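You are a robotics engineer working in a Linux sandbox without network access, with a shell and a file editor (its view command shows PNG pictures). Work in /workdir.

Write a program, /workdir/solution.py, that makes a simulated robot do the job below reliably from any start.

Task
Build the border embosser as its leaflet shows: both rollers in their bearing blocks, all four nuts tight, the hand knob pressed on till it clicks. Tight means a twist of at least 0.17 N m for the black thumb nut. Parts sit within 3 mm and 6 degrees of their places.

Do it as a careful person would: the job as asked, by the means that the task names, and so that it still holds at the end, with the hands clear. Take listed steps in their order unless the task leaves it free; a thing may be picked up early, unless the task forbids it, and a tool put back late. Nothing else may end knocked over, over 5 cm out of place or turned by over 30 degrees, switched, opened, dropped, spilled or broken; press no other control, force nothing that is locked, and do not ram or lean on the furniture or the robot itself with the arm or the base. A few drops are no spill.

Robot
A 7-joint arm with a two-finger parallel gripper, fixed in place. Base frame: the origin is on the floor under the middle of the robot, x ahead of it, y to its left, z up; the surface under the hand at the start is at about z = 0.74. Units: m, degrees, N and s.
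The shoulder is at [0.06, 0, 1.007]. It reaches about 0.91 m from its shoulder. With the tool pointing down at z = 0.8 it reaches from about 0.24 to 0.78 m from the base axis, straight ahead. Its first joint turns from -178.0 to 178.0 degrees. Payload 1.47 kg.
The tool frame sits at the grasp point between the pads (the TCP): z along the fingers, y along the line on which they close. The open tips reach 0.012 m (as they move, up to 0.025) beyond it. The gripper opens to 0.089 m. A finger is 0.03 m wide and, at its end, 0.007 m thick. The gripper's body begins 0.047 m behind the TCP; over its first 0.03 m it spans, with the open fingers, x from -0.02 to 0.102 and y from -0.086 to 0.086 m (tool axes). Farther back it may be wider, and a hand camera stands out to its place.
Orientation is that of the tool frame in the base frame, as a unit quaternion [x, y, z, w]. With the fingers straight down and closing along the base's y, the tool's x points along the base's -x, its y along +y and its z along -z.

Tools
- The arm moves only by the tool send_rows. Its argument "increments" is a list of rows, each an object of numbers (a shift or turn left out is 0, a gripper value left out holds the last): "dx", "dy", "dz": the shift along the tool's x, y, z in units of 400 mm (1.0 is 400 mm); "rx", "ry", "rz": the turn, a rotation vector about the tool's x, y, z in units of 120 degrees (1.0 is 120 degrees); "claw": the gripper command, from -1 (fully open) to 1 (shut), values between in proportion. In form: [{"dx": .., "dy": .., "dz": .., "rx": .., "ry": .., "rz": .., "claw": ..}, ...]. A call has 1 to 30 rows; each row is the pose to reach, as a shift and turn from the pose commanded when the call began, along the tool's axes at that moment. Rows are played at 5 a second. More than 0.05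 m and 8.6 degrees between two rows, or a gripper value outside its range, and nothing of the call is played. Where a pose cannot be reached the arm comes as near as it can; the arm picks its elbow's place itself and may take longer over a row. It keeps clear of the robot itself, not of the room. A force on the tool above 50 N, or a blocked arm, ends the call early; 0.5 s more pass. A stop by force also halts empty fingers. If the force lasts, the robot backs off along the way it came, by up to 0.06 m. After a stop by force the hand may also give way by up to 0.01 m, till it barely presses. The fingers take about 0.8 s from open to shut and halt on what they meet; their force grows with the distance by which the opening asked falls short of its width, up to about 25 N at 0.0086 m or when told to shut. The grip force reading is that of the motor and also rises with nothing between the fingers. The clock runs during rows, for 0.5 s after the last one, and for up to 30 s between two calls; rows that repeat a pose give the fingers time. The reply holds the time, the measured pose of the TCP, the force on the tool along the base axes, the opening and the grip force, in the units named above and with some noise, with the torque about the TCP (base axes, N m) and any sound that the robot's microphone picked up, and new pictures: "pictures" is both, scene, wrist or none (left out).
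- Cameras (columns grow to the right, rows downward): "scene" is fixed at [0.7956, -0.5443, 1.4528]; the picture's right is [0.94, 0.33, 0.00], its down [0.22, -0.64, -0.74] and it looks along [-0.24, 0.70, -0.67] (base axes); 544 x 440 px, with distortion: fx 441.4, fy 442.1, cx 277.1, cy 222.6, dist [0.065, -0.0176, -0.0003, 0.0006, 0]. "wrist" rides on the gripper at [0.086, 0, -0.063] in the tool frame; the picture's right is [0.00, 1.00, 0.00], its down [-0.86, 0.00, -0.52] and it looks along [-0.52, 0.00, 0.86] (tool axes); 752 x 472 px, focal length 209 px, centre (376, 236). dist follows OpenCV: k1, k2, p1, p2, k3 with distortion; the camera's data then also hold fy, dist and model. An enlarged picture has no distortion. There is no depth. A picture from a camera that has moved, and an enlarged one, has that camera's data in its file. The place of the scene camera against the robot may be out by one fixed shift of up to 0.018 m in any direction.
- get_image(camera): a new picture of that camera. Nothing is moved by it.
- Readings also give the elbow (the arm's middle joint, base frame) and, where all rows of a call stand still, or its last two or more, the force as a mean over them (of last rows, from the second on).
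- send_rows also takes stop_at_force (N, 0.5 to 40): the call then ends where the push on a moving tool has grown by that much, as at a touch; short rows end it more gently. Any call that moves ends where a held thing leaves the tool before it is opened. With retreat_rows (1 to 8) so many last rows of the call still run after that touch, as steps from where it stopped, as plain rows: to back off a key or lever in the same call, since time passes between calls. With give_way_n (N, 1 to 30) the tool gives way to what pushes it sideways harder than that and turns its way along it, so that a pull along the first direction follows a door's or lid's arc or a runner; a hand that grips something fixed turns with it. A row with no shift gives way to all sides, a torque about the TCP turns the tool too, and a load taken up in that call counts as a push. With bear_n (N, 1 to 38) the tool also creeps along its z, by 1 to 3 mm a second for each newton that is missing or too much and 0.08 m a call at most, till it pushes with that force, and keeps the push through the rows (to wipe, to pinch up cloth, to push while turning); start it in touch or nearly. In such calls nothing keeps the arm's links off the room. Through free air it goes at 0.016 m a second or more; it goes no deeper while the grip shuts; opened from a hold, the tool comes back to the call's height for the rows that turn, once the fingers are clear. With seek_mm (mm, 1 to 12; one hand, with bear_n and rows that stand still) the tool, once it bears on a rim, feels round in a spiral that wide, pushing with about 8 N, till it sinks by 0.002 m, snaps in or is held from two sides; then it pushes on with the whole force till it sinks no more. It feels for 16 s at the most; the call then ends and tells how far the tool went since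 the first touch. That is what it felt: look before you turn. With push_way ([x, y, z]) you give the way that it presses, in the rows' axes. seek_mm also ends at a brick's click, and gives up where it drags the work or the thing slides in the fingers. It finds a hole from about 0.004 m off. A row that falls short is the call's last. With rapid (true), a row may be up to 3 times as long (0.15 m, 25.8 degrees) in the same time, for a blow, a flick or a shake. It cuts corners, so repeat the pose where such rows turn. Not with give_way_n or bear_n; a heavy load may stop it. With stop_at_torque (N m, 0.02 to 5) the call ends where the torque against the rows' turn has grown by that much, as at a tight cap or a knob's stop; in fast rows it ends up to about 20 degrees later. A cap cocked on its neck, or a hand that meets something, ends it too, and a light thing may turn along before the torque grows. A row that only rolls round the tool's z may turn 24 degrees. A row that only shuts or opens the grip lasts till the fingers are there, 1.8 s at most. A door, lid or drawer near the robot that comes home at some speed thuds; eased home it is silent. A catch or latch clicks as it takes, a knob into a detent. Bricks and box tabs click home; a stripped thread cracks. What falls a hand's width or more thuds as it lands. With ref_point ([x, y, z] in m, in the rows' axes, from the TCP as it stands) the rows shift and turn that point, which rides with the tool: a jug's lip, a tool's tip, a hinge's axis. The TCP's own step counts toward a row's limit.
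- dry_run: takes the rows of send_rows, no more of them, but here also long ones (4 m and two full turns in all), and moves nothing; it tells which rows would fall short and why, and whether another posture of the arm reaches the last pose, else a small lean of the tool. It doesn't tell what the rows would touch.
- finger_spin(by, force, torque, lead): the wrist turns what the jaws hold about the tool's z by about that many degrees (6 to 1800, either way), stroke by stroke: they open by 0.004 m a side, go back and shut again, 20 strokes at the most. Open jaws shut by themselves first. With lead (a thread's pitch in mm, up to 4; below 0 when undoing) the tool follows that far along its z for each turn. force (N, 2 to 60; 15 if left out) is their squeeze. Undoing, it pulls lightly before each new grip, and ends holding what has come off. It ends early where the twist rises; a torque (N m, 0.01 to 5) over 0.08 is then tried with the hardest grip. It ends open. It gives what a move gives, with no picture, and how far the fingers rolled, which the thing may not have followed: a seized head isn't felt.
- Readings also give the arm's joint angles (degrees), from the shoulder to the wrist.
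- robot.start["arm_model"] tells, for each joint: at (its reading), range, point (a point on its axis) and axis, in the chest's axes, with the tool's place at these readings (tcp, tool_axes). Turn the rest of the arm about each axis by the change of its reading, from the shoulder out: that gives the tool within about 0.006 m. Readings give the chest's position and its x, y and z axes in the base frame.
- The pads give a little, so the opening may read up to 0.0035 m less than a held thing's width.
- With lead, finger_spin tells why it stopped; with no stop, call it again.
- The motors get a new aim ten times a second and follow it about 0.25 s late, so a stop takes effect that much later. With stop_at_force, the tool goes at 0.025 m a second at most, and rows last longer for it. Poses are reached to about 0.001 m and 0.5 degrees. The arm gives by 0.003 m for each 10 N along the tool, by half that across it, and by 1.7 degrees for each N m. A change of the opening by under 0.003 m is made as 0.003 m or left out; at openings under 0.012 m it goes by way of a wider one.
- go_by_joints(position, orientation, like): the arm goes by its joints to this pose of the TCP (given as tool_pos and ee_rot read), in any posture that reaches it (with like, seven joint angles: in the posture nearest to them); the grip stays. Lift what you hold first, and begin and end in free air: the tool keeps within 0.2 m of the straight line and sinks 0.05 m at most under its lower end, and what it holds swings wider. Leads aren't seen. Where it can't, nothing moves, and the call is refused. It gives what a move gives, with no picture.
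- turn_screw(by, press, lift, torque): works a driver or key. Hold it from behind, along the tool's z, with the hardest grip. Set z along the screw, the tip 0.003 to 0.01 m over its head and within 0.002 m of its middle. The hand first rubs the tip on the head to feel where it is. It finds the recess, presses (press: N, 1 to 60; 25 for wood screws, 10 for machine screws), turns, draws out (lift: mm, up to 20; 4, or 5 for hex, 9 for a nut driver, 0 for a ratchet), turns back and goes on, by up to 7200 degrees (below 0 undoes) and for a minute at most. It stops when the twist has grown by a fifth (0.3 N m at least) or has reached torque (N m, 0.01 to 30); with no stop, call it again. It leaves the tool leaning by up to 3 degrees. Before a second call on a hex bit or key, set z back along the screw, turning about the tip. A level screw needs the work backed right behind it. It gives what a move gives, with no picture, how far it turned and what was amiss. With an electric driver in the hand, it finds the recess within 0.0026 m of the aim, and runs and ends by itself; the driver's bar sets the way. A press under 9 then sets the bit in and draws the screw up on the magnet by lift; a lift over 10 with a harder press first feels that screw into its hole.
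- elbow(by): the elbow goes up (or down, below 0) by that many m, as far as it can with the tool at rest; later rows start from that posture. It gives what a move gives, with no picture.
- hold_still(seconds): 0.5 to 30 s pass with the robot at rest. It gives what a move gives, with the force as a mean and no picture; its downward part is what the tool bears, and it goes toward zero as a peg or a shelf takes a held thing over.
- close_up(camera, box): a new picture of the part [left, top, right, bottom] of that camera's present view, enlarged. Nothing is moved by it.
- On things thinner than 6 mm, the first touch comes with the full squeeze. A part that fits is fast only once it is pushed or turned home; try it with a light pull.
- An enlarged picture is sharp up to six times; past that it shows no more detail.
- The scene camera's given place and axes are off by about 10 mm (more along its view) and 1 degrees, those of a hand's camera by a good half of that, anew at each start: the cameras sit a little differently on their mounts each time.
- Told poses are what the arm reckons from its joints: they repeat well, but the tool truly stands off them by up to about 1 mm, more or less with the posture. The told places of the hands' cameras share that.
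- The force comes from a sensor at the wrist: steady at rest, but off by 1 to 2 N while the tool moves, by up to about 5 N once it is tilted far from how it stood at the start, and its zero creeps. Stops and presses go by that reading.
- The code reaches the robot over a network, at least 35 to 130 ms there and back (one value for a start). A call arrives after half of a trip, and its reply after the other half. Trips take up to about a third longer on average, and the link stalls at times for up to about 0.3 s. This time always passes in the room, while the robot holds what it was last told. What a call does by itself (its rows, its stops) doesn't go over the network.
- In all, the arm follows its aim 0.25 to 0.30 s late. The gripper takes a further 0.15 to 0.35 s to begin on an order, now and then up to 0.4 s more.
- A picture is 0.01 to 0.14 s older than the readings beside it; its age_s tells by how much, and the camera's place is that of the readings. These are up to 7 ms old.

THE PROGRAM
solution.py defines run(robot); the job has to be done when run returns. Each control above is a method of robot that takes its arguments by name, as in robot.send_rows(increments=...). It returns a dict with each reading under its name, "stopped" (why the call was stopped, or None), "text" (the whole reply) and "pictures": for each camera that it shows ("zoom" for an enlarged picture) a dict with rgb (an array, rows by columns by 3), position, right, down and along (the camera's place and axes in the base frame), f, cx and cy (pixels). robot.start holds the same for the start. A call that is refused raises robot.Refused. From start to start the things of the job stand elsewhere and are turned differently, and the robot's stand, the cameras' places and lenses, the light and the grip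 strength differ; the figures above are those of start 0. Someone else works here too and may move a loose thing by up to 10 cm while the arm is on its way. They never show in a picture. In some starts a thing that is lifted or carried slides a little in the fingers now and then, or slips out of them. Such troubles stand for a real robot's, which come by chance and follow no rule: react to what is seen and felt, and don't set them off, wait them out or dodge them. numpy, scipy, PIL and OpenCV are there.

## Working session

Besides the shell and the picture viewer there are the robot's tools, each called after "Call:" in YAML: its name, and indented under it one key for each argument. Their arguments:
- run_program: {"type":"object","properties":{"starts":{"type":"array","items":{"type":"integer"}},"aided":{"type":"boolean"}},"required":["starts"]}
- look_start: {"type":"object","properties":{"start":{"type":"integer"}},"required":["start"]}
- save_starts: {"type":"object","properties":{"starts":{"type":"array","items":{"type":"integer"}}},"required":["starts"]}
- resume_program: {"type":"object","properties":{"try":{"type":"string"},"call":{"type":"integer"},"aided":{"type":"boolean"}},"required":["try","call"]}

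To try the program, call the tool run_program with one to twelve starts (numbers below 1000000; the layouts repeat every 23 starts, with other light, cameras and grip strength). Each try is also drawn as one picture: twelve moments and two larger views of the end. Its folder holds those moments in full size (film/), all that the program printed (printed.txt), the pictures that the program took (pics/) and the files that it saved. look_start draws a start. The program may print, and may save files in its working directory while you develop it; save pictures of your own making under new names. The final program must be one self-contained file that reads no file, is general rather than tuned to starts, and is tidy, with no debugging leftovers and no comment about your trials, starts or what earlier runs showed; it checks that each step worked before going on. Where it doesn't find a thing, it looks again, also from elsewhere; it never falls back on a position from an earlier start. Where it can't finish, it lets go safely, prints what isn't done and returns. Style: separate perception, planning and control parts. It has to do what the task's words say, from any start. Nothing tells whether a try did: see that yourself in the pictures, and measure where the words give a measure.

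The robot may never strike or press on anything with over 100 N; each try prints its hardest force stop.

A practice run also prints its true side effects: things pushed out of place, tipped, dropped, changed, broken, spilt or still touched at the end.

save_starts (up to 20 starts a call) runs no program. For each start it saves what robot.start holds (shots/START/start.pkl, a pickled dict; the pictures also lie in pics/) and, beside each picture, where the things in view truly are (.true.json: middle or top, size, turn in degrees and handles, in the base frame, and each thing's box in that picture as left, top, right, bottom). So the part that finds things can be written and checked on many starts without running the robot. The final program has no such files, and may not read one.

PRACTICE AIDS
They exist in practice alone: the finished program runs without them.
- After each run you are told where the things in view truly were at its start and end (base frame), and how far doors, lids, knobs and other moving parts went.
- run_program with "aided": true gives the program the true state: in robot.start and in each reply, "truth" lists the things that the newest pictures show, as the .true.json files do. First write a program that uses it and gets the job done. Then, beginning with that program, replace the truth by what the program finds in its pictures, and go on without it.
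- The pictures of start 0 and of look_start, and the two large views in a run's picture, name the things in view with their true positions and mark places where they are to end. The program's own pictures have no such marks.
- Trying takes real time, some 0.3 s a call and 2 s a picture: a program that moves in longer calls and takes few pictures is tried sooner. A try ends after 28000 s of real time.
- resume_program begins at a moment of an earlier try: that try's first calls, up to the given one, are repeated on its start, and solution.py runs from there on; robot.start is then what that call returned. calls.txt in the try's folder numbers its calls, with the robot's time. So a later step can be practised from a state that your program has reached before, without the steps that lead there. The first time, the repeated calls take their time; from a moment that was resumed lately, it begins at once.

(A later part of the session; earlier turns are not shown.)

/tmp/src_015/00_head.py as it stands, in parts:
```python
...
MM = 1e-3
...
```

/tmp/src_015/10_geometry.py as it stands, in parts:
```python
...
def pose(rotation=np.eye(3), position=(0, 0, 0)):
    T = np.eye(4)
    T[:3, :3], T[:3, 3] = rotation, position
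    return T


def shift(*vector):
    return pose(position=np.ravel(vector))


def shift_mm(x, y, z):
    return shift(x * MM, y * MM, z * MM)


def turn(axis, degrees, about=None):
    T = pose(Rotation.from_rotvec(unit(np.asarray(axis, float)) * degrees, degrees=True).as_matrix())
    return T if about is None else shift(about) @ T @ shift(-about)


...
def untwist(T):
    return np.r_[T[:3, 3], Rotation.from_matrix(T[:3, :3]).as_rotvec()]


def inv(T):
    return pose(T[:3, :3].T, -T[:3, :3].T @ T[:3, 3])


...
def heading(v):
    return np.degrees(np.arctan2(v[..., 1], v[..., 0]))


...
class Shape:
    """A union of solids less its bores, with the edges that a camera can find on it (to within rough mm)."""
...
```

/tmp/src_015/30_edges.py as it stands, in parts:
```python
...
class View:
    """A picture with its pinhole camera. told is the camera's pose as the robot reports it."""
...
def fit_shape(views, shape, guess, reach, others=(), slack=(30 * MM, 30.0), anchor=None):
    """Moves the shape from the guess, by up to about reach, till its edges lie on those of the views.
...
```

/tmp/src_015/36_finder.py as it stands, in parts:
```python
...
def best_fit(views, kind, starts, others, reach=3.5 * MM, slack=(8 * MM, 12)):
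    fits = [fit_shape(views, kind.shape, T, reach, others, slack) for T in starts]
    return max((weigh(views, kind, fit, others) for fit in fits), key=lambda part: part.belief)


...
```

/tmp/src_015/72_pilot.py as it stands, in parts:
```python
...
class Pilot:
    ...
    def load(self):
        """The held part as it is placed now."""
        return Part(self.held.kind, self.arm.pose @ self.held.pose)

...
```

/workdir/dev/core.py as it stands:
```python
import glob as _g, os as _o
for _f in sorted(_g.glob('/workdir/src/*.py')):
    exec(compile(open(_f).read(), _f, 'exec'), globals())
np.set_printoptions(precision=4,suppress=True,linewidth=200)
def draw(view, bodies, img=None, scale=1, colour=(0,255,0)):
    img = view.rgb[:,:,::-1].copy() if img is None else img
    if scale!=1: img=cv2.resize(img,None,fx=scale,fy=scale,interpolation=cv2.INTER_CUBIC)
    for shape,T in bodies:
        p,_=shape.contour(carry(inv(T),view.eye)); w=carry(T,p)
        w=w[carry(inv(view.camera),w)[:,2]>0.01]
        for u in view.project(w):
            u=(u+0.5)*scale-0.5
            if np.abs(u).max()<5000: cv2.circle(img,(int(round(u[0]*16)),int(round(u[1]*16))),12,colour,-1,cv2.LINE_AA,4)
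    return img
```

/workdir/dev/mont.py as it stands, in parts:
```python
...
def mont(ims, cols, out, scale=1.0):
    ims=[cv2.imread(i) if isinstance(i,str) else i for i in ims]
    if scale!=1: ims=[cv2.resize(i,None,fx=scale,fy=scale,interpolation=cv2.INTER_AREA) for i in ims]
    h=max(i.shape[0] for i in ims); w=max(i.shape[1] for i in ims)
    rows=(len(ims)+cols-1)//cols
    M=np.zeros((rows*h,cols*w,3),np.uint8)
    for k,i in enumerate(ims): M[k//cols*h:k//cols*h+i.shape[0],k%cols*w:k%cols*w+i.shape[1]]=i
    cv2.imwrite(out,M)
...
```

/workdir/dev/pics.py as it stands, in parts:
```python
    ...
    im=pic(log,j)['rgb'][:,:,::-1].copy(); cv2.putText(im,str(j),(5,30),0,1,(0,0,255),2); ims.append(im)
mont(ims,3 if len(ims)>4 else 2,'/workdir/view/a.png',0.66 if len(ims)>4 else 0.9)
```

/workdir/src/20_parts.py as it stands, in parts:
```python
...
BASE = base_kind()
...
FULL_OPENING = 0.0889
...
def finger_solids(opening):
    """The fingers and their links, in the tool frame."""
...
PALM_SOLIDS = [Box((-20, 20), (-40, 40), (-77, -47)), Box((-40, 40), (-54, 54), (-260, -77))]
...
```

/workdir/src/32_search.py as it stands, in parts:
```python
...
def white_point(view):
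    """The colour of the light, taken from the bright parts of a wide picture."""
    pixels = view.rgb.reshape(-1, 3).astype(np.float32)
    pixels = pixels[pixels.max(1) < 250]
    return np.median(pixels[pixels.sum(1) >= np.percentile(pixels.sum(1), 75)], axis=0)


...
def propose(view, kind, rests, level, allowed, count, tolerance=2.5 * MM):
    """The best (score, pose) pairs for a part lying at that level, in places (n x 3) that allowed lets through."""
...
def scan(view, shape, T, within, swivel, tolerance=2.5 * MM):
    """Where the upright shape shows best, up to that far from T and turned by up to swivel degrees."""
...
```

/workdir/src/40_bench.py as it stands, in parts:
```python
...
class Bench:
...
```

```bash
cd /workdir; cat dev/mont.py; cd dev; python3 - <<'P'
from core import *
from mont import mont
ims=[]
for n in ('010','013','016','018','022','024','028','031','041','052','053','056'):
    im=cv2.imread(f'/workdir/runs/017_start19/pics/{n}_zoom.png'); cv2.putText(im,n,(5,30),0,1,(0,0,255),2); ims.append(im)
mont(ims,3,'/workdir/view/a.png',0.7)
P
sed -n 40,140p /workdir/runs/017_start19/trace.txt | grep -v turned | cut -c1-180
```

```text
import sys, cv2, numpy as np
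def mont(ims, cols, out, scale=1.0):
    ims=[cv2.imread(i) if isinstance(i,str) else i for i in ims]
    if scale!=1: ims=[cv2.resize(i,None,fx=scale,fy=scale,interpolation=cv2.INTER_AREA) for i in ims]
    h=max(i.shape[0] for i in ims); w=max(i.shape[1] for i in ims)
    rows=(len(ims)+cols-1)//cols
    M=np.zeros((rows*h,cols*w,3),np.uint8)
    for k,i in enumerate(ims): M[k//cols*h:k//cols*h+i.shape[0],k%cols*w:k%cols*w+i.shape[1]]=i
    cv2.imwrite(out,M)
if __name__=='__main__':
    mont(sys.argv[3:],int(sys.argv[1]),'/workdir/view/m.png',float(sys.argv[2]))
  69    154 STEP 0 black bearing block
  73    159       base [0.2 0.2 3.1] [ 0.  -0.2 -0. ] 0.68 z 766.4
  73    159    seat None
  78    167    stock [('black', 0.71, [-420.0, -182.0, 1.0], 5), ('black', 0.75, [-396.0, 11.0, -0.0], 12)]
  78    167    take [-396.   11.   -0.] cost 21 lean 12/0 roll 10/4 [ 0.  0. 37.]
  80    174    look_again ('0.89', '[ 1.6 -4.6  1.9] [-1.1  0.3  0. ]')
  82    176    look_again ('0.87', '[0.3 1.6 0.2] [ 0.1 -0.1  0.1]')
  86    183    held w 16.0 [-0.4  0.2 -0.5]
  89    187       base [-0.7  1.3  1.8] [-0.2  0.2  0.1] 0.81 z 768.2
  89    187    in hand [0.5 0.6 0. ] [0.5 0.1 0.2] [0.6 0.3 0. ] 0.92
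  94    196    inserted [-0.5 -0.2 19.4] [0.1 0.  0. ] [-0.4  1.  -0.1] [ 89.   22.  -40.6 123.6  24.2  31.8 -13.4]
  99    201       base [-0.1  0.3  0.9] [ 0.1  0.1 -0.1] 0.80 z 769.1
  99    201    seat ('0.84', '[ 0.1  0.1 -0.1] [-0.5 -0.5  0.4]')
  99    201 STEP 1 black bearing block
  99    201    take [-419. -184.   -5.] cost 19 lean 5/0 roll -38/-10 [ 0.  0. 37.]
 102    207    look_again ('0.91', '[ 1.8  3.6 -0.7] [ 0.5  1.3 -0.3]')
 106    214    held w 16.0 [-0.3  0.5 -0.3]
 109    219       base [0.1 2.5 1.3] [ 0.1  0.  -0.1] 0.85 z 770.3
 109    219    in hand [ 0.6  0.8 -0.8] [ 0.3 -0.5 -0.1] [ 0.4  0.7 -0.8] 0.86
 116    230    inserted [-0.1 -0.1 22.9] [ 0.2 -0.  -0.1] [-0.5 -1.  -0.1] [ 76.4  27.2 -44.3 114.3  25.4  48.  -26.8]
 121    235       base [-0.2 -0.2  0.2] [-0.  0. -0.] 0.83 z 770.5
 121    235    seat ('0.82', '[-0.2 -0.3 -0.6] [-0.1 -0.5  0.9]')
 121    235 STEP 2 rubber roller
 121    235    take [259.  44.  -1.] cost 6 lean 0/0 roll 63/87 [ 0.  0. 17.]
 124    241    look_again ('0.78', '[2.3 2.  2.3] [0. 0. 0.]')
 128    249    held w 28.1 [-0.2  0.4 -1.6]
 132    254       base [ 1.3 -1.5 -0.9] [ 0.1 -0.2 -0. ] 0.75 z 769.6
 132    254    in hand [-0.3  0.6  1. ] [0.  0.2 0.2] [-0.2  0.6  1. ] 0.79
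 139    266       stop: stopped in row 3: the force on the tool changed by as much as was asked; the commanded pose now lies on the ro | heard None F [ 0.   0.7 -1.3] w 0.0281
 140    267    inserted [-0.5 -0.1  0.8] [-0.2  0.1 -0.3] [ 0.14  0.82 -0.69] [ 58.7  21.9 -17.8 117.3  10.   41.9  79.9]
 145    272       base [ 0.2 -0.1 -0. ] [-0.1 -0.  -0. ] 0.78 z 769.6
 145    272    seat ('0.84', '[0.4 0.2 0.6] [ 0.   0.1 -0.2]')
 145    272 STEP 3 feed plate
 145    272    take [ -79. -155.   -6.] cost 22 lean 6/0 roll 9/-3 [ 0. 28. 27.]
 147    277    look_again ('0.86', '[-1.8 -3.8  7. ] [12.5 -5.4  0.1]')
 149    280    look_again ('0.77', '[-0.6 -2.   0.1] [ 0.3  0.  -0.2]')
 154    289 !! take Setback the fingers did not close on the feed plate
 154    289 STEP 3 feed plate
 158    294    stock [('feed ', 0.66, [-77.0, -152.0, 2.0], 14), ('feed ', 0.07, [-21.0, 16.0, 6.0], 0), ('feed ', 0.01, [-21.0, 12.0, 13.0], 0)]
 158    294    take [ -77. -152.    2.] cost 26 lean 14/0 roll 7/-3 [ 0. 28. 27.]
 160    301    look_again ('0.72', '[-1.4 -5.8  0.3] [ 0.9 -0.1 -0.7]')
 162    304    look_again ('0.83', '[ 0.5  2.5 -0.4] [-0.2  0.4  0.4]')
 167    313 !! take Setback the fingers did not close on the feed plate
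 167    313 STEP 3 feed plate
 171    318    stock [('feed ', 0.56, [-77.0, -150.0, 1.0], 15), ('feed ', 0.13, [-45.0, 7.0, 6.0], 5), ('feed ', 0.02, [55.0, 11.0, 5.0], 4)]
 171    318    take [ -77. -150.    1.] cost 31 lean 5/20 roll 8/-3 [ 0. 27. 28.]
 173    325    look_again ('0.84', '[-0.9 -2.7  0. ] [ 0.3  0.3 -0.2]')
 178    335 !! take Setback the fingers did not close on the feed plate
 178    335 STEP 3 feed plate
 182    339    stock [('feed ', 0.48, [-78.0, -147.0, 1.0], 13), ('feed ', 0.05, [-44.0, 8.0, 4.0], 2), ('feed ', 0.02, [-61.0, 18.0, 13.0], 7)]
 186    348    stock [('feed ', 0.46, [-78.0, -147.0, 1.0], 13), ('feed ', 0.08, [-83.0, 13.0, 2.0], 2)]
 190    355    stock [('feed ', 0.49, [-78.0, -146.0, 1.0], 13), ('feed ', 0.08, [-29.0, 13.0, 8.0], 9)]
 194    362    stock [('feed ', 0.47, [-77.0, -147.0, -2.0], 13), ('feed ', 0.04, [-45.0, 9.0, 8.0], 5)]
 198    369    stock [('feed ', 0.5, [-78.0, -147.0, -3.0], 15), ('feed ', 0.01, [-45.0, 4.0, 7.0], 6), ('feed ', 0.0, [22.0, 11.0, 5.0], 5)]
 198    369    take [ -78. -147.   -3.] cost 41 lean 5/20 roll 7/-3 [ 0. 16. 32.]
 200    376    look_again ('0.84', '[-0.4 -2.7  3.1] [-1.3 -2.1 -0.4]')
 205    385 !! take Setback the fingers did not close on the feed plate
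 205    385 STEP 3 feed plate
 209    389    stock [('feed ', 0.41, [-77.0, -147.0, 1.0], 12), ('feed ', 0.01, [-21.0, 12.0, 13.0], 4)]
 213    398    stock [('feed ', 0.4, [-77.0, -147.0, 1.0], 12), ('feed ', 0.08, [-85.0, 15.0, 6.0], 7)]
```

View /workdir/view/a.png

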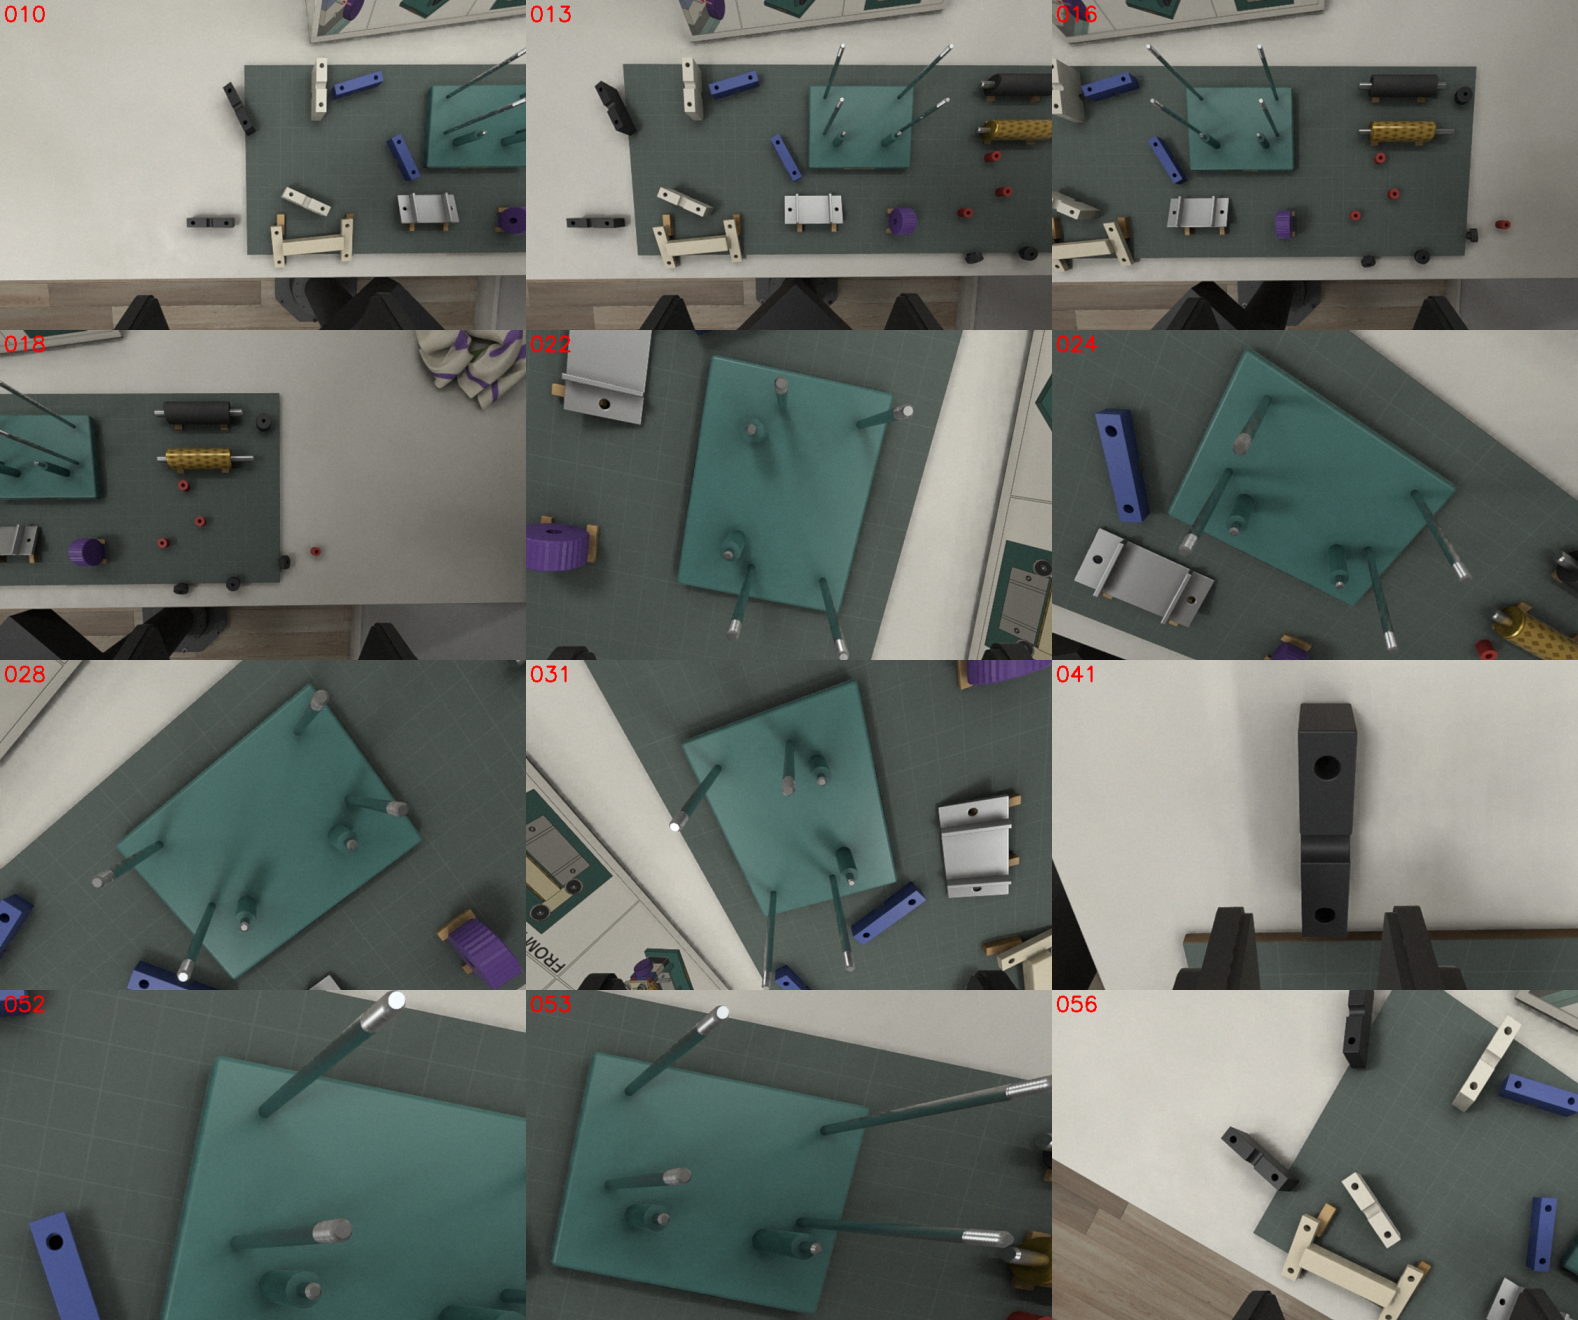

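```bash
cd /workdir/dev; cat > pv.py <<'P'
"""views from a run's pics folder (no log needed)"""
from core import *
import json, glob
def picture(f):
    p=json.load(open(f[:-4]+'.json')); p['rgb']=cv2.imread(f)[:,:,::-1].copy(); return p
def views_of(run,names,opening=FULL_OPENING):
    d=f'/workdir/runs/{run}/pics/'
    first=View(picture(d+'000_wrist.png'))
    told=pose(np.array([[0,1,0],[-0.857,0,-0.515],[-0.515,0,0.857]]).T,(0.086,0,-0.063))
    told=pose(Rotation.from_matrix(told[:3,:3]).as_matrix(),told[:3,3])
    white=white_point(first); out=[]
    for n in names:
        v=View(picture(glob.glob(d+n+'_*.png')[0])); v.tool=v.told@inv(told); v.white=white
        v.screens=[(Shape(finger_solids(opening)+PALM_SOLIDS[:1],spacing=50),v.tool)]; out.append(v)
    return out,told
def show(T): e=untwist(T); return '%s mm %s deg'%((e[:3]*1000).round(2),np.degrees(e[3:]).round(2))
P
python3 - <<'P'
from pv import *
views,told=views_of('017_start19',['013','016','022','024','028','031'])
base=shift(0.444,0.3443,0.76)
# heading from the first tile
v=views[0]
g=propose(v,BASE,[0],0.746,within_reach,3,4*MM); b=best_fit([v],BASE,[T for _,T in g],(),8*MM,(15*MM,(1,1,5))); print(show(b.pose),b.belief)
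base=shift(*b.pose[:2,3],0.76)@turn(Z,heading(b.pose[:3,0]))
built=Bench(base).built
for v in views:
    T=scan(v,built,base,0.06,8)
    for reach in (5*MM,1.5*MM):
        fit=fit_shape([v],built,T,reach,(),(15*MM,(1.5,1.5,5))); T=fit.pose
    print('plain',show(T),'%.2f'%fit.support)
    for dz in (-20,-10,10,20,30):
        T=scan(v,built,shift_mm(0,0,dz)@base,0.06,8)
        for reach in (5*MM,1.5*MM):
            fit=fit_shape([v],built,T,reach,(),(15*MM,(1.5,1.5,5))); T=fit.pose
        print('   ',dz,show(T),'%.2f'%fit.support)
P
```

```text
[440.21 343.73 773.84] mm [  0.25  -0.2  -44.97] deg 0.6930807293761212
plain [440.21 343.77 773.93] mm [  0.43  -0.33 -44.93] deg 0.70
    -20 [442.94 344.3  756.64] mm [  1.22  -1.47 -45.17] deg 0.59
    -10 [442.84 344.28 757.16] mm [  1.21  -1.43 -45.18] deg 0.61
    10 [438.95 343.56 776.48] mm [ -0.25   0.75 -44.94] deg 0.76
    20 [438.95 343.56 776.49] mm [ -0.24   0.75 -44.94] deg 0.76
    30 [438.95 343.56 776.48] mm [ -0.24   0.75 -44.94] deg 0.76
plain [439.31 347.58 760.66] mm [  2.7    1.15 -44.65] deg 0.60
    -20 [440.03 349.4  752.86] mm [  3.82   1.04 -44.57] deg 0.56
    -10 [439.36 347.66 760.38] mm [  2.74   1.12 -44.63] deg 0.60
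    10 [438.66 344.99 775.95] mm [  1.51   1.3  -44.83] deg 0.72
    20 [438.52 343.58 778.71] mm [ -0.1    0.82 -44.81] deg 0.78
    30 [438.52 343.59 778.7 ] mm [ -0.1    0.83 -44.81] deg 0.77
plain [442.73 342.66 767.64] mm [ -1.46   1.98 -44.78] deg 0.47
    -20 [439.95 345.92 744.06] mm [  0.13   0.3  -45.42] deg 0.34
    -10 [442.88 340.3  754.94] mm [ -0.82  -0.05 -47.12] deg 0.35
    10 [445.88 342.96 780.37] mm [ -0.58  -0.19 -44.94] deg 0.77
    20 [445.88 342.97 780.37] mm [ -0.58  -0.19 -44.94] deg 0.77
    30 [445.88 342.96 780.36] mm [ -0.59  -0.19 -44.94] deg 0.77
plain [443.33 348.22 769.53] mm [ -1.15   0.43 -45.01] deg 0.59
    -20 [441.63 348.15 750.99] mm [ -1.73   1.53 -45.09] deg 0.44
    -10 [443.18 348.58 761.58] mm [ -0.94   0.65 -45.13] deg 0.53
    10 [443.94 349.2  779.88] mm [ -0.46   0.41 -45.15] deg 0.75
    20 [443.94 349.2  779.88] mm [ -0.46   0.41 -45.15] deg 0.75
    30 [443.94 349.2  779.88] mm [ -0.46   0.41 -45.15] deg 0.75
plain [442.71 346.06 773.66] mm [  0.22  -0.26 -44.96] deg 0.55
    -20 [450.62 343.07 740.25] mm [  0.05  -0.56 -45.46] deg 0.36
    -10 [444.37 342.01 753.64] mm [ -0.07   0.13 -47.84] deg 0.37
    10 [441.5  346.5  780.55] mm [  0.18   0.79 -44.96] deg 0.80
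    20 [441.5  346.51 780.55] mm [  0.18   0.8  -44.96] deg 0.80
    30 [441.5  346.51 780.56] mm [  0.18   0.8  -44.96] deg 0.80
plain [447.14 342.44 767.3 ] mm [  0.28   0.09 -45.14] deg 0.54
    -20 [448.07 347.14 745.49] mm [  0.65   0.14 -42.32] deg 0.39
    -10 [447.24 343.23 758.26] mm [  0.68   0.09 -45.11] deg 0.49
    10 [447.29 342.53 780.52] mm [  0.64   0.1  -45.16] deg 0.79
    20 [447.29 342.53 780.51] mm [  0.63   0.1  -45.16] deg 0.79
    30 [447.29 342.53 780.51] mm [  0.64   0.1  -45.16] deg 0.79
```

```bash
cd /workdir; cat runs/017_start19/printed.txt | tail -20; tail -5 runs/017_start19/calls.txt; ls -la --time-style=full-iso runs/017_start19 runs/017_start21 | head -30; free -m; dev/brief.sh 017_start10 017_start11 017_start12 017_start13 | grep -v "turned"
```

```text
Setback: the black bearing block slipped out of the fingers.
Setback: the fingers did not close on the black bearing block.
Setback: the fingers did not close on the black bearing block.
Setback: the fingers did not close on the feed plate.
Setback: the fingers did not close on the feed plate.
Setback: the fingers did not close on the feed plate.
Setback: the fingers did not close on the feed plate.
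214 411.5 s send_rows
215 411.5 s close_up
216 412.8 s elbow
217 414.8 s send_rows
218 414.9 s close_up
runs/017_start19:
total 1392
drwxr-xr-x  4 agent agent    4096 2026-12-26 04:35:15.735114990 +0000 .
drwxr-xr-x 51 agent agent    4096 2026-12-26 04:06:07.447051092 +0000 ..
-rw-r--r--  1 agent agent    4541 1970-01-01 00:00:00.000000000 +0000 calls.txt
drwxr-xr-x  2 agent agent    4096 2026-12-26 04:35:15.679114988 +0000 film
-rw-r--r--  1 agent agent 1272958 1970-01-01 00:00:00.000000000 +0000 film.png
drwxr-xr-x  2 agent agent    4096 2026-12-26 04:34:47.103113944 +0000 pics
-rw-r--r--  1 agent agent     403 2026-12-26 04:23:47.171089824 +0000 printed.txt
-rw-r--r--  1 agent agent  113934 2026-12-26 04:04:44.153459649 +0000 solution.py
-rw-r--r--  1 agent agent    7747 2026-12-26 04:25:25.131093404 +0000 trace.txt

runs/017_start21:
total 32400
drwxr-xr-x  4 agent agent     4096 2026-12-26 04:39:32.247124366 +0000 .
drwxr-xr-x 51 agent agent     4096 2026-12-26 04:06:07.447051092 +0000 ..
-rw-r--r--  1 agent agent     5185 1970-01-01 00:00:00.000000000 +0000 calls.txt
drwxr-xr-x  2 agent agent     4096 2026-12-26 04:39:32.139124362 +0000 film
-rw-r--r--  1 agent agent  1359155 1970-01-01 00:00:00.000000000 +0000 film.png
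-rw-r--r--  1 agent agent 30849131 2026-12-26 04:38:47.527122731 +0000 log.pkl
drwxr-xr-x  2 agent agent     4096 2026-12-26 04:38:29.327122066 +0000 pics
-rw-r--r--  1 agent agent      835 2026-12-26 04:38:36.291122321 +0000 printed.txt
-rw-r--r--  1 agent agent   113934 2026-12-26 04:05:24.341955974 +0000 solution.py
-rw-r--r--  1 agent agent   809287 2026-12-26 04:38:47.530384684 +0000 states.pkl
-rw-r--r--  1 agent agent    11608 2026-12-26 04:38:36.291122321 +0000 trace.txt
               total        used        free      shared  buff/cache   available
Mem:            3984         338        3338          13         536        3646
Swap:              0           0           0
== 017_start10
s  31 53 survey [-3.5 2.9 1.3] [-0.3 -0.2 -0.2] [0.4441 0.3444 0.76 ] [('space', 0.75), ('space', 0.75), ('gold ', 0.73)] 19
s1  54 121 look_again None
s1  54 121 !! take Setback the black bearing block is not where it was
s1  58 126 stock [('black', 0.92, [-450.0, 17.0, -7.0], 0)]
s15  374 788 SEEK from [ 59.8 28.4 103.7]
s15  375 794 stop: stopped in row 5: it sank and bears again, or is held from two sides; the commanded pose is now the measured o | heard None F [-2.42 0.97 7.11] w 0.0232
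s15  375 794 SEEK to [60.5 29. 97.9] uch: [0.0007, -0.0009, -0.0002] chest position: [0.0, -0.0002, 1.007] chest axes: [[1.0, 0.0, 0.0001], [0.0, 1.0, 0.0001], [-0.0001, -0.0001, 1.0]] stopped in row 5: it sank and
s18  512 1569 seat ('0.84', '[2.5 0.1 1.4] [-0. -0.1 -0.1]')
== 017_start11
s  29 51 survey [-2.5 4.3 2.3] [0.7 0. 0.6] [0.5139 0.4161 0.7608] [('space', 0.73), ('space', 0.71), ('space', 0.63)] 19
s1  50 114 take [-400. 2. -3.] cost 61 lean 16/20 roll -11/-99 [-10. 0. 23.]
s1  52 118 look_again ('0.72', '[-3.9 -0. 0.9] [ 0.2 10.3 0.2]')
s1  54 122 look_again ('0.84', '[3.9 0.3 1. ] [ -0.3 -10.1 -0. ]')
s1  56 125 look_again ('0.83', '[-1.4 -0.1 0.2] [0.2 4.8 0. ]')
s1  63 139 in hand [-0. -0.3 -0.5] [0.1 4.3 0. ] [ 1.2 -0.3 0.3] 0.84
s13  308 508 stop: stopped in row 4: the held thing left the tool; the commanded pose is now the measured one | heard None F [-0.2 0.7 0. ] w 0.0
s13  309 509 !! travel Setback the bridge slipped out of the fingers
s13  313 515 seat None
s13  317 522 stock [('bridg', 0.86, [-269.0, -176.0, 2.0], 0)]
s13  333 558 SEEK from [-0.4 0.2 92.4]
s13  334 576 SEEK to [-0.4 -1. 83.8] 0.1539, 1.2199] joints allow a turn about the tool's z of: [100.0, -290.0] the tool went since the first touch: [-0.0007, -0.0008, -0.0016] chest position: [-0.0001, -0.0005, 1.
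s15  381 818 go_round (unwind) [ 93.5 89. -111.1 90.1 89. 111.1 175.5]
s15  385 828 go_round: long travel 8 [ 28.9 36.9 -19.6 93.3 14.9 52.4 -5.7]
s17  474 1323 in hand [-0.8 0.1 0.7] [0. 3.6 0.1] [0.7 0.1 0.9] 0.81
s18  536 1652 seat ('0.83', '[2.4 0.5 1.7] [-0. -0.1 -0.1]')
== 017_start12
s  29 51 survey [-0.6 0.4 -6. ] [0.5 0.1 0.5] [0.5849 0.2742 0.7599] [('gold ', 0.73), ('space', 0.72), ('space', 0.7)] 19
s4  128 228 SEEK from [-60.2 0.9 27.6]
s4  129 245 SEEK to [-60.2 -2. 26.3] [0.198, 0.1259, 1.2389] joints allow a turn about the tool's z of: [220.0, -200.0] the tool went since the first touch: [-0.0031, -0.0015, -0.0008] chest position: [0.0002, -0.
s4  134 250 base [-0.7 -1.8 -0.1] [0. 0.1 0.8] 0.79 z 760.4
s5  136 254 look_again None
s5  136 254 !! take Setback the white bearing block is not where it was
s5  140 260 stock [('white', 0.87, [-182.0, -7.0, 0.0], 0), ('white', 0.55, [-208.0, -168.0, 10.0], 0), ('white', 0.51, [-331.0, -167.0, 11.0], 0), ('white', 0.07, [-31.0, 7.0, 14.0], 8), ('white', 0.03, [7.0, -52
s8  200 355 take [-353. 160. -14.] cost 57 lean 10/10 roll 22/67 [-2. 0. 21.]
s8  215 383 SEEK from [60.1 0.3 91.1]
s8  216 403 SEEK to [60. -0.6 54. ] 0.2129, 0.1501, 1.2139] joints allow a turn about the tool's z of: [140.0, -260.0] the tool went since the first touch: [-0.0011, -0.0008, -0.0001] chest position: [0.0001, -0.0
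s11  279 504 SEEK from [-60. 28.2 103.1]
s11  280 508 stop: stopped in row 5: it sank and bears again, or is held from two sides; the commanded pose is now the measured o | heard None F [-0.22 -0.57 3.53] w 0.0144
s11  280 508 SEEK to [-60.1 27.5 70.7] e first touch: [-0.001, -0.0006, -0.0324] chest position: [0.0002, -0.0001, 1.0068] chest axes: [[1.0, 0.0, 0.0], [0.0, 1.0, 0.0], [0.0, 0.0, 1.0]] stopped in row 5: it sank a
s12  288 520 look_again ('0.93', '[-2.5 1.9 2.6] [13.8 15.4 0. ]')
s17  450 1288 take [ 218. -252. -7.] cost 58 lean 60/30 roll -42/94 [-15. 0. 22.]
s17  460 1311 in hand [-3.8 0. -1.7] [-0. 0.7 0. ] [-3.6 0.1 -1.7] 0.90
s18  525 1630 seat ('0.83', '[3.2 0.1 1.5] [-0. -0.1 -0.5]')
== 017_start13
s  28 49 survey [ 0.8 1.1 -2.7] [-0.3 -0.1 -0.3] [0.5503 0.3103 0.7605] [('space', 0.7), ('space', 0.69), ('black', 0.53)] 19
s1  51 113 look_again None
s1  51 113 !! take Setback the black bearing block is not where it was
s1  55 119 stock [('black', 0.66, [-421.0, -9.0, -12.0], 90), ('black', 0.32, [-271.0, 38.0, 6.0], 0)]
s1  55 119 take [-421. -9. -12.] cost 109 lean 20/70 roll -46/71 [-16. 0. 6.]
s1  61 135 lay_down [-360. -59. -14.]
s1  68 152 look_again ('0.83', '[-0.9 -1.5 0.4] [-0. -0. 3.7]')
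s7  205 347 SEEK from [-59.9 -0.2 91.8]
s7  206 366 SEEK to [-60.1 -2.1 65. ] 8, 0.1159, 1.2489] joints allow a turn about the tool's z of: [220.0, -200.0] the tool went since the first touch: [-0.002, -0.001, -0.0003] chest position: [0.0002, -0.0002, 
s8  228 398 SEEK from [60.1 0.1 91.8]
s8  229 417 SEEK to [61.1 -5. 65.6] , 0.0929, 1.2371] joints allow a turn about the tool's z of: [220.0, -190.0] the tool went since the first touch: [-0.0033, -0.0048, 0.0001] chest position: [0.0003, -0.0002, 1.
s8  234 422 base [ 1.5 -2.3 0. ] [ 0.3 0. -1.9] 0.76 z 760.5
s10  272 482 SEEK from [60.1 27.7 92.4]
s10  273 490 stop: stopped in row 5: it sank and bears again, or is held from two sides; the commanded pose is now the measured o | heard None F [-0.45 -1.3 6.09] w 0.0156
s10  273 490 SEEK to [60.2 27. 71.3] the first touch: [-0.0013, -0.0012, 0.0] chest position: [0.0003, -0.0001, 1.0071] chest axes: [[1.0, 0.0, 0.0], [0.0, 1.0, 0.0], [0.0, 0.0, 1.0]] stopped in row 5: it sank and 
s11  296 524 SEEK from [-59.9 28. 91.7]
s11  297 532 stop: stopped in row 5: it sank and bears again, or is held from two sides; the commanded pose is now the measured o | heard None F [ 0.06 -1.33 5.91] w 0.0144
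s11  297 532 SEEK to [-60.3 27. 70.8] e the first touch: [-0.0011, -0.001, 0.0] chest position: [0.0003, -0.0001, 1.0071] chest axes: [[1.0, 0.0, 0.0], [0.0, 1.0, 0.0], [0.0, 0.0, 1.0]] stopped in row 5: it sank an
s12  313 557 in hand [0.5 0.2 3.4] [ 0.1 0.5 -0. ] [0.6 0.2 3.4] 0.94
s13  340 604 SEEK from [ 0.1 0.3 101.9]
s13  341 607 stop: stopped in row 5: it sank and bears again, or is held from two sides; the commanded pose is now the measured o | heard None F [-0.5 -1.29 1.87] w 0.0239
s13  341 607 SEEK to [-0.3 0.1 84. ] first touch: [-0.0001, -0.0001, -0.0064] chest position: [0.0003, -0.0001, 1.0071] chest axes: [[1.0, 0.0, 0.0], [0.0, 1.0, 0.0], [0.0, 0.0, 1.0]] stopped in row 5: it sank and 
s17  467 1312 look_again ('0.88', '[0.9 1.2 1.8] [ 6.2 -4.2 0. ]')
s18  537 1643 seat ('0.83', '[ 3.4 -0.1 1.4] [-0. 0. -0.4]')
```

```bash
cd /workdir; dev/brief.sh 017_start14 017_start15 017_start16 017_start17 017_start20 | grep -v "turned"; grep -h "knob " runs/017_start*/trace.txt | grep -v -E "STEP|turned" | cut -c1-100
```

```text
== 017_start14
s  31 52 survey [ 0.9 -1.2 -13.5] [-0.5 0.1 -0.2] [0.5505 0.3095 0.7602] [('space', 0.68), ('space', 0.68), ('space', 0.63)] 19
s8  213 342 seat ('0.83', '[-0.1 1.3 1.8] [ 1. -1. -0.2]')
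s10  249 398 SEEK from [60.3 28.1 91. ]
s10  250 406 stop: stopped in row 5: it sank and bears again, or is held from two sides; the commanded pose is now the measured o | heard None F [-1.66 -1.07 5.61] w 0.0145
s10  250 406 SEEK to [61.1 25.4 70.2] .0017, -0.0029, 0.0] chest position: [-0.0002, 0.0001, 1.0068] chest axes: [[1.0, -0.0001, 0.0001], [0.0001, 1.0, 0.0001], [-0.0001, -0.0001, 1.0]] stopped in row 5: it sank an
s15  373 768 SEEK from [ 60.2 28.1 102.8]
s15  374 771 stop: stopped in row 5: it sank and bears again, or is held from two sides; the commanded pose is now the measured o | heard None F [-0.58 -2.09 4.17] w 0.0232
s15  374 771 SEEK to [60.8 28.3 96.4] e first touch: [0.0003, -0.0005, -0.0059] chest position: [-0.0001, 0.0002, 1.0068] chest axes: [[1.0, 0.0, 0.0], [0.0, 1.0, 0.0], [0.0, 0.0, 1.0]] stopped in row 5: it sank an
s18  510 1542 seat ('0.81', '[3.4 0.2 1.4] [-0. 0.1 -0.4]')
== 017_start15
s  29 52 survey [ 1.8 0.6 -4.2] [-0.1 0.9 -0.7] [0.4794 0.3105 0.7604] [('gold ', 0.63), ('rubbe', 0.58), ('space', 0.58)] 19
s4  115 210 look_again None
s4  115 210 !! take Setback the white bearing block is not where it was
s4  119 215 stock [('white', 0.83, [-269.0, -73.0, 1.0], 0), ('white', 0.82, [-247.0, 17.0, 1.0], 0), ('white', 0.13, [-5.0, 42.0, 18.0], 6), ('white', 0.12, [5.0, 21.0, 9.0], 85), ('white', 0.0, [39.0, -38.0, 7.0
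s11  282 466 SEEK from [-59.7 28.6 91.8]
s11  283 474 stop: stopped in row 5: it sank and bears again, or is held from two sides; the commanded pose is now the measured o | heard None F [-1.02 -0.62 5.83] w 0.0152
s11  283 474 SEEK to [-59.5 27.2 71.1] the first touch: [-0.0013, -0.0016, 0.0] chest position: [-0.0001, -0.0001, 1.0069] chest axes: [[1.0, 0.0, 0.0], [0.0, 1.0, 0.0], [0.0, 0.0, 1.0]] stopped in row 5: it sank a
s17  452 1276 look_again ('0.89', '[-0.3 0.6 3.9] [0. 0. 0.]')
s18  525 1615 seat ('0.82', '[3.5 0.6 1.9] [-0. -0.3 -0.3]')
== 017_start16
s  30 53 survey [ 3.4 2.9 -6.8] [-0.5 -0.1 0.1] [0.5157 0.2743 0.7604] [('space', 0.69), ('space', 0.69), ('space', 0.68)] 19
s0  47 108 SEEK from [-60. 0.4 91.9]
s0  48 127 SEEK to [-59.8 -1. 11.8] ] elbow: [0.1631, 0.1139, 1.2618] joints allow a turn about the tool's z of: [220.0, -210.0] the tool went since the first touch: [-0.0014, -0.0021, -0.0085] chest position: [-0
s1  62 148 in hand [0.7 0.1 2.4] [ 0.1 -0. 0.1] [0.7 0.1 2.4] 0.89
s1  70 158 SEEK from [60.4 0.2 91.3]
s1  71 176 SEEK to [59.7 -0.9 11.5] .8] elbow: [0.202, 0.1031, 1.247] joints allow a turn about the tool's z of: [230.0, -190.0] the tool went since the first touch: [-0.0017, -0.0003, -0.0066] chest position: [-0
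s2  78 186 look_again ('0.80', '[ 0. -1.4 3.1] [-0. 0. 0.1]')
s8  219 409 SEEK from [59.4 0.6 66.1]
s8  220 416 stop: stopped in row 5: it sank and bears again, or is held from two sides; the commanded pose is now the measured o | heard None F [-0.53 -1.19 6.58] w 0.016
s8  220 416 SEEK to [59.4 0.5 55.5] e the first touch: [-0.001, -0.0008, 0.0003] chest position: [-0.0, 0.0001, 1.0071] chest axes: [[1.0, 0.0, 0.0], [0.0, 1.0, 0.0], [0.0, 0.0, 1.0]] stopped in row 5: it sank and
s15  386 858 SEEK from [ 60.1 27.8 104.7]
s15  387 874 SEEK to [64.4 22.1 97.3] , 0.054, 1.2529] joints allow a turn about the tool's z of: [190.0, -200.0] the tool went since the first touch: [-0.0018, -0.0076, -0.001] chest position: [-0.0003, -0.0001, 1
s15  393 879 base [ 3.6 -3. 0.4] [ 0.4 -0.3 -2.8] 0.68 z 760.3
s16  413 1083 look_again ('0.60', '[-0.5 0.3 2.7] [0. 0. 0.]')
s17  451 1324 look_again ('0.89', '[-1.1 1.2 3.1] [0. 0. 0.]')
s18  524 1662 seat ('0.82', '[3.6 0.1 1.9] [-0. -0.2 -0.2]')
== 017_start17
s  28 51 survey [ 4.4 -2.6 0.2] [0.4 0.6 0.4] [0.5497 0.3097 0.7599] [('space', 0.66), ('space', 0.61), ('thumb', 0.6)] 19
s0  49 110 seat ('0.62', '[ 0.5 -0.7 -0.5] [-0.1 -0.3 -0.1]')
s3  96 186 stop: stopped in row 5: the held thing left the tool; the commanded pose is now the measured one | heard None F [ 0.2 -0.2 0.2] w 0.0461
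s3  97 188 !! take Setback the feed plate slipped out of the fingers
s3  101 192 stock [('feed ', 0.69, [-111.0, -174.0, 0.0], 8)]
s6  185 316 seat ('0.67', '[ 0.1 -0.1 0.4] [-0. -0. 0.5]')
s8  223 371 SEEK from [60.3 0.4 91.9]
s8  224 390 SEEK to [61.3 -4. 64.7] 9.6] elbow: [0.224, 0.0931, 1.237] joints allow a turn about the tool's z of: [220.0, -190.0] the tool went since the first touch: [-0.0035, -0.0041, 0.0] chest position: [-0.0,
s8  229 395 base [ 1.6 -1.8 0.1] [ 0.2 -0.1 -1.6] 0.77 z 760.3
s11  283 483 SEEK from [-59.7 28.4 103.1]
s11  284 493 stop: stopped in row 5: it sank and bears again, or is held from two sides; the commanded pose is now the measured o | heard None F [-1.32 -1.41 5.7 ] w 0.0148
s11  284 493 SEEK to [-59.8 27.6 70.6] first touch: [-0.0008, -0.0007, -0.0001] chest position: [-0.0, 0.0, 1.007] chest axes: [[1.0, -0.0001, 0.0], [0.0001, 1.0, 0.0], [0.0, 0.0, 1.0]] stopped in row 5: it sank an
s13  329 570 SEEK from [ 0.6 0.4 91.1]
s13  330 587 SEEK to [-0.2 -0.5 82.9] lbow: [0.198, 0.1059, 1.248] joints allow a turn about the tool's z of: [130.0, -280.0] the tool went since the first touch: [-0.0013, 0.0003, -0.0013] chest position: [-0.0001
s16  412 1069 look_again ('0.87', '[0.5 1.2 0.8] [ 7.4 -4.3 -0. ]')
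s17  452 1304 look_again None
s17  452 1304 !! take Setback the thumb nut is not where it was
s17  456 1312 stock [('thumb', 0.64, [276.0, -235.0, -9.0], 49), ('thumb', 0.21, [483.0, -276.0, -16.0], 90)]
s17  465 1334 in hand [ 0.4 -0.2 0.8] [ 0. -3.9 -0. ] [-1. -0.2 1. ] 0.84
s18  531 1666 seat ('0.81', '[ 3.5 -0.1 1.5] [-0. 0. -0.3]')
== 017_start20
s  27 49 survey [-1.4 -4.2 -4.8] [ 0. 0.2 -0.1] [0.6211 0.3087 0.7598] [('thumb', 0.7), ('space', 0.7), ('space', 0.63)] 19
s7  179 302 in hand [0.6 0.7 6.3] [ 1.7 -0.6 -0.2] [0.4 0.1 6.3] 0.89
s17  437 1233 in hand [-0.8 0.4 0.1] [0. 4.3 0. ] [1. 0.4 0.3] 0.86
s18  501 1559 seat ('0.84', '[ 2.7 -0.1 0.9] [-0. 0.1 -0.5]')
 505   1561    knob before [70.1  0.  55. ] True
 507   1564    knob after [72.2 -0.1 54.9] [-0.5  1.6 -0.1]
 528   1642    knob before [71.  -0.  55.4] True
 531   1647    knob after [72.5  0.2 55.2] [-0.1  0.6  0.1]
 518   1622    knob before [70.2  0.4 54.9] True
 520   1624    knob after [72.5  0.7 54.8] [-0.7 -0.7  0.7]
 530   1636    knob before [70.2 -0.5 54.5] True
 532   1638    knob after [73.  -0.9 54.7] [ 1.1  1.3 -0.7]
 503   1535    knob before [69.7 -0.6 54.7] True
 505   1538    knob after [72.5 -0.7 54.6] [-0.8 -0.5 -0.5]
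 518   1607    knob before [70.5 -0.2 55.3] True
 520   1610    knob after [73.1 -0.4 55.2] [-2.   0.9  0.1]
 517   1654    knob before [70.5 -0.4 55.1] True
 519   1657    knob after [73.  -0.  55.1] [-0.4  0.1  0.5]
 523   1656    knob before [71.2 -0.3 54.9] True
 526   1660    knob after [73.8 -0.5 54.9] [-0.3 -0.9 -0.3]
 533   1661    knob before [69.9 -0.4 54.8] True
 535   1663    knob after [72.7 -0.5 55.1] [-0.8  0.4 -0.1]
 493   1550    knob before [70.4  0.  54. ] False
 496   1554    knob after [72.  -0.3 54.2] [0.5 2.6 0.2]
```

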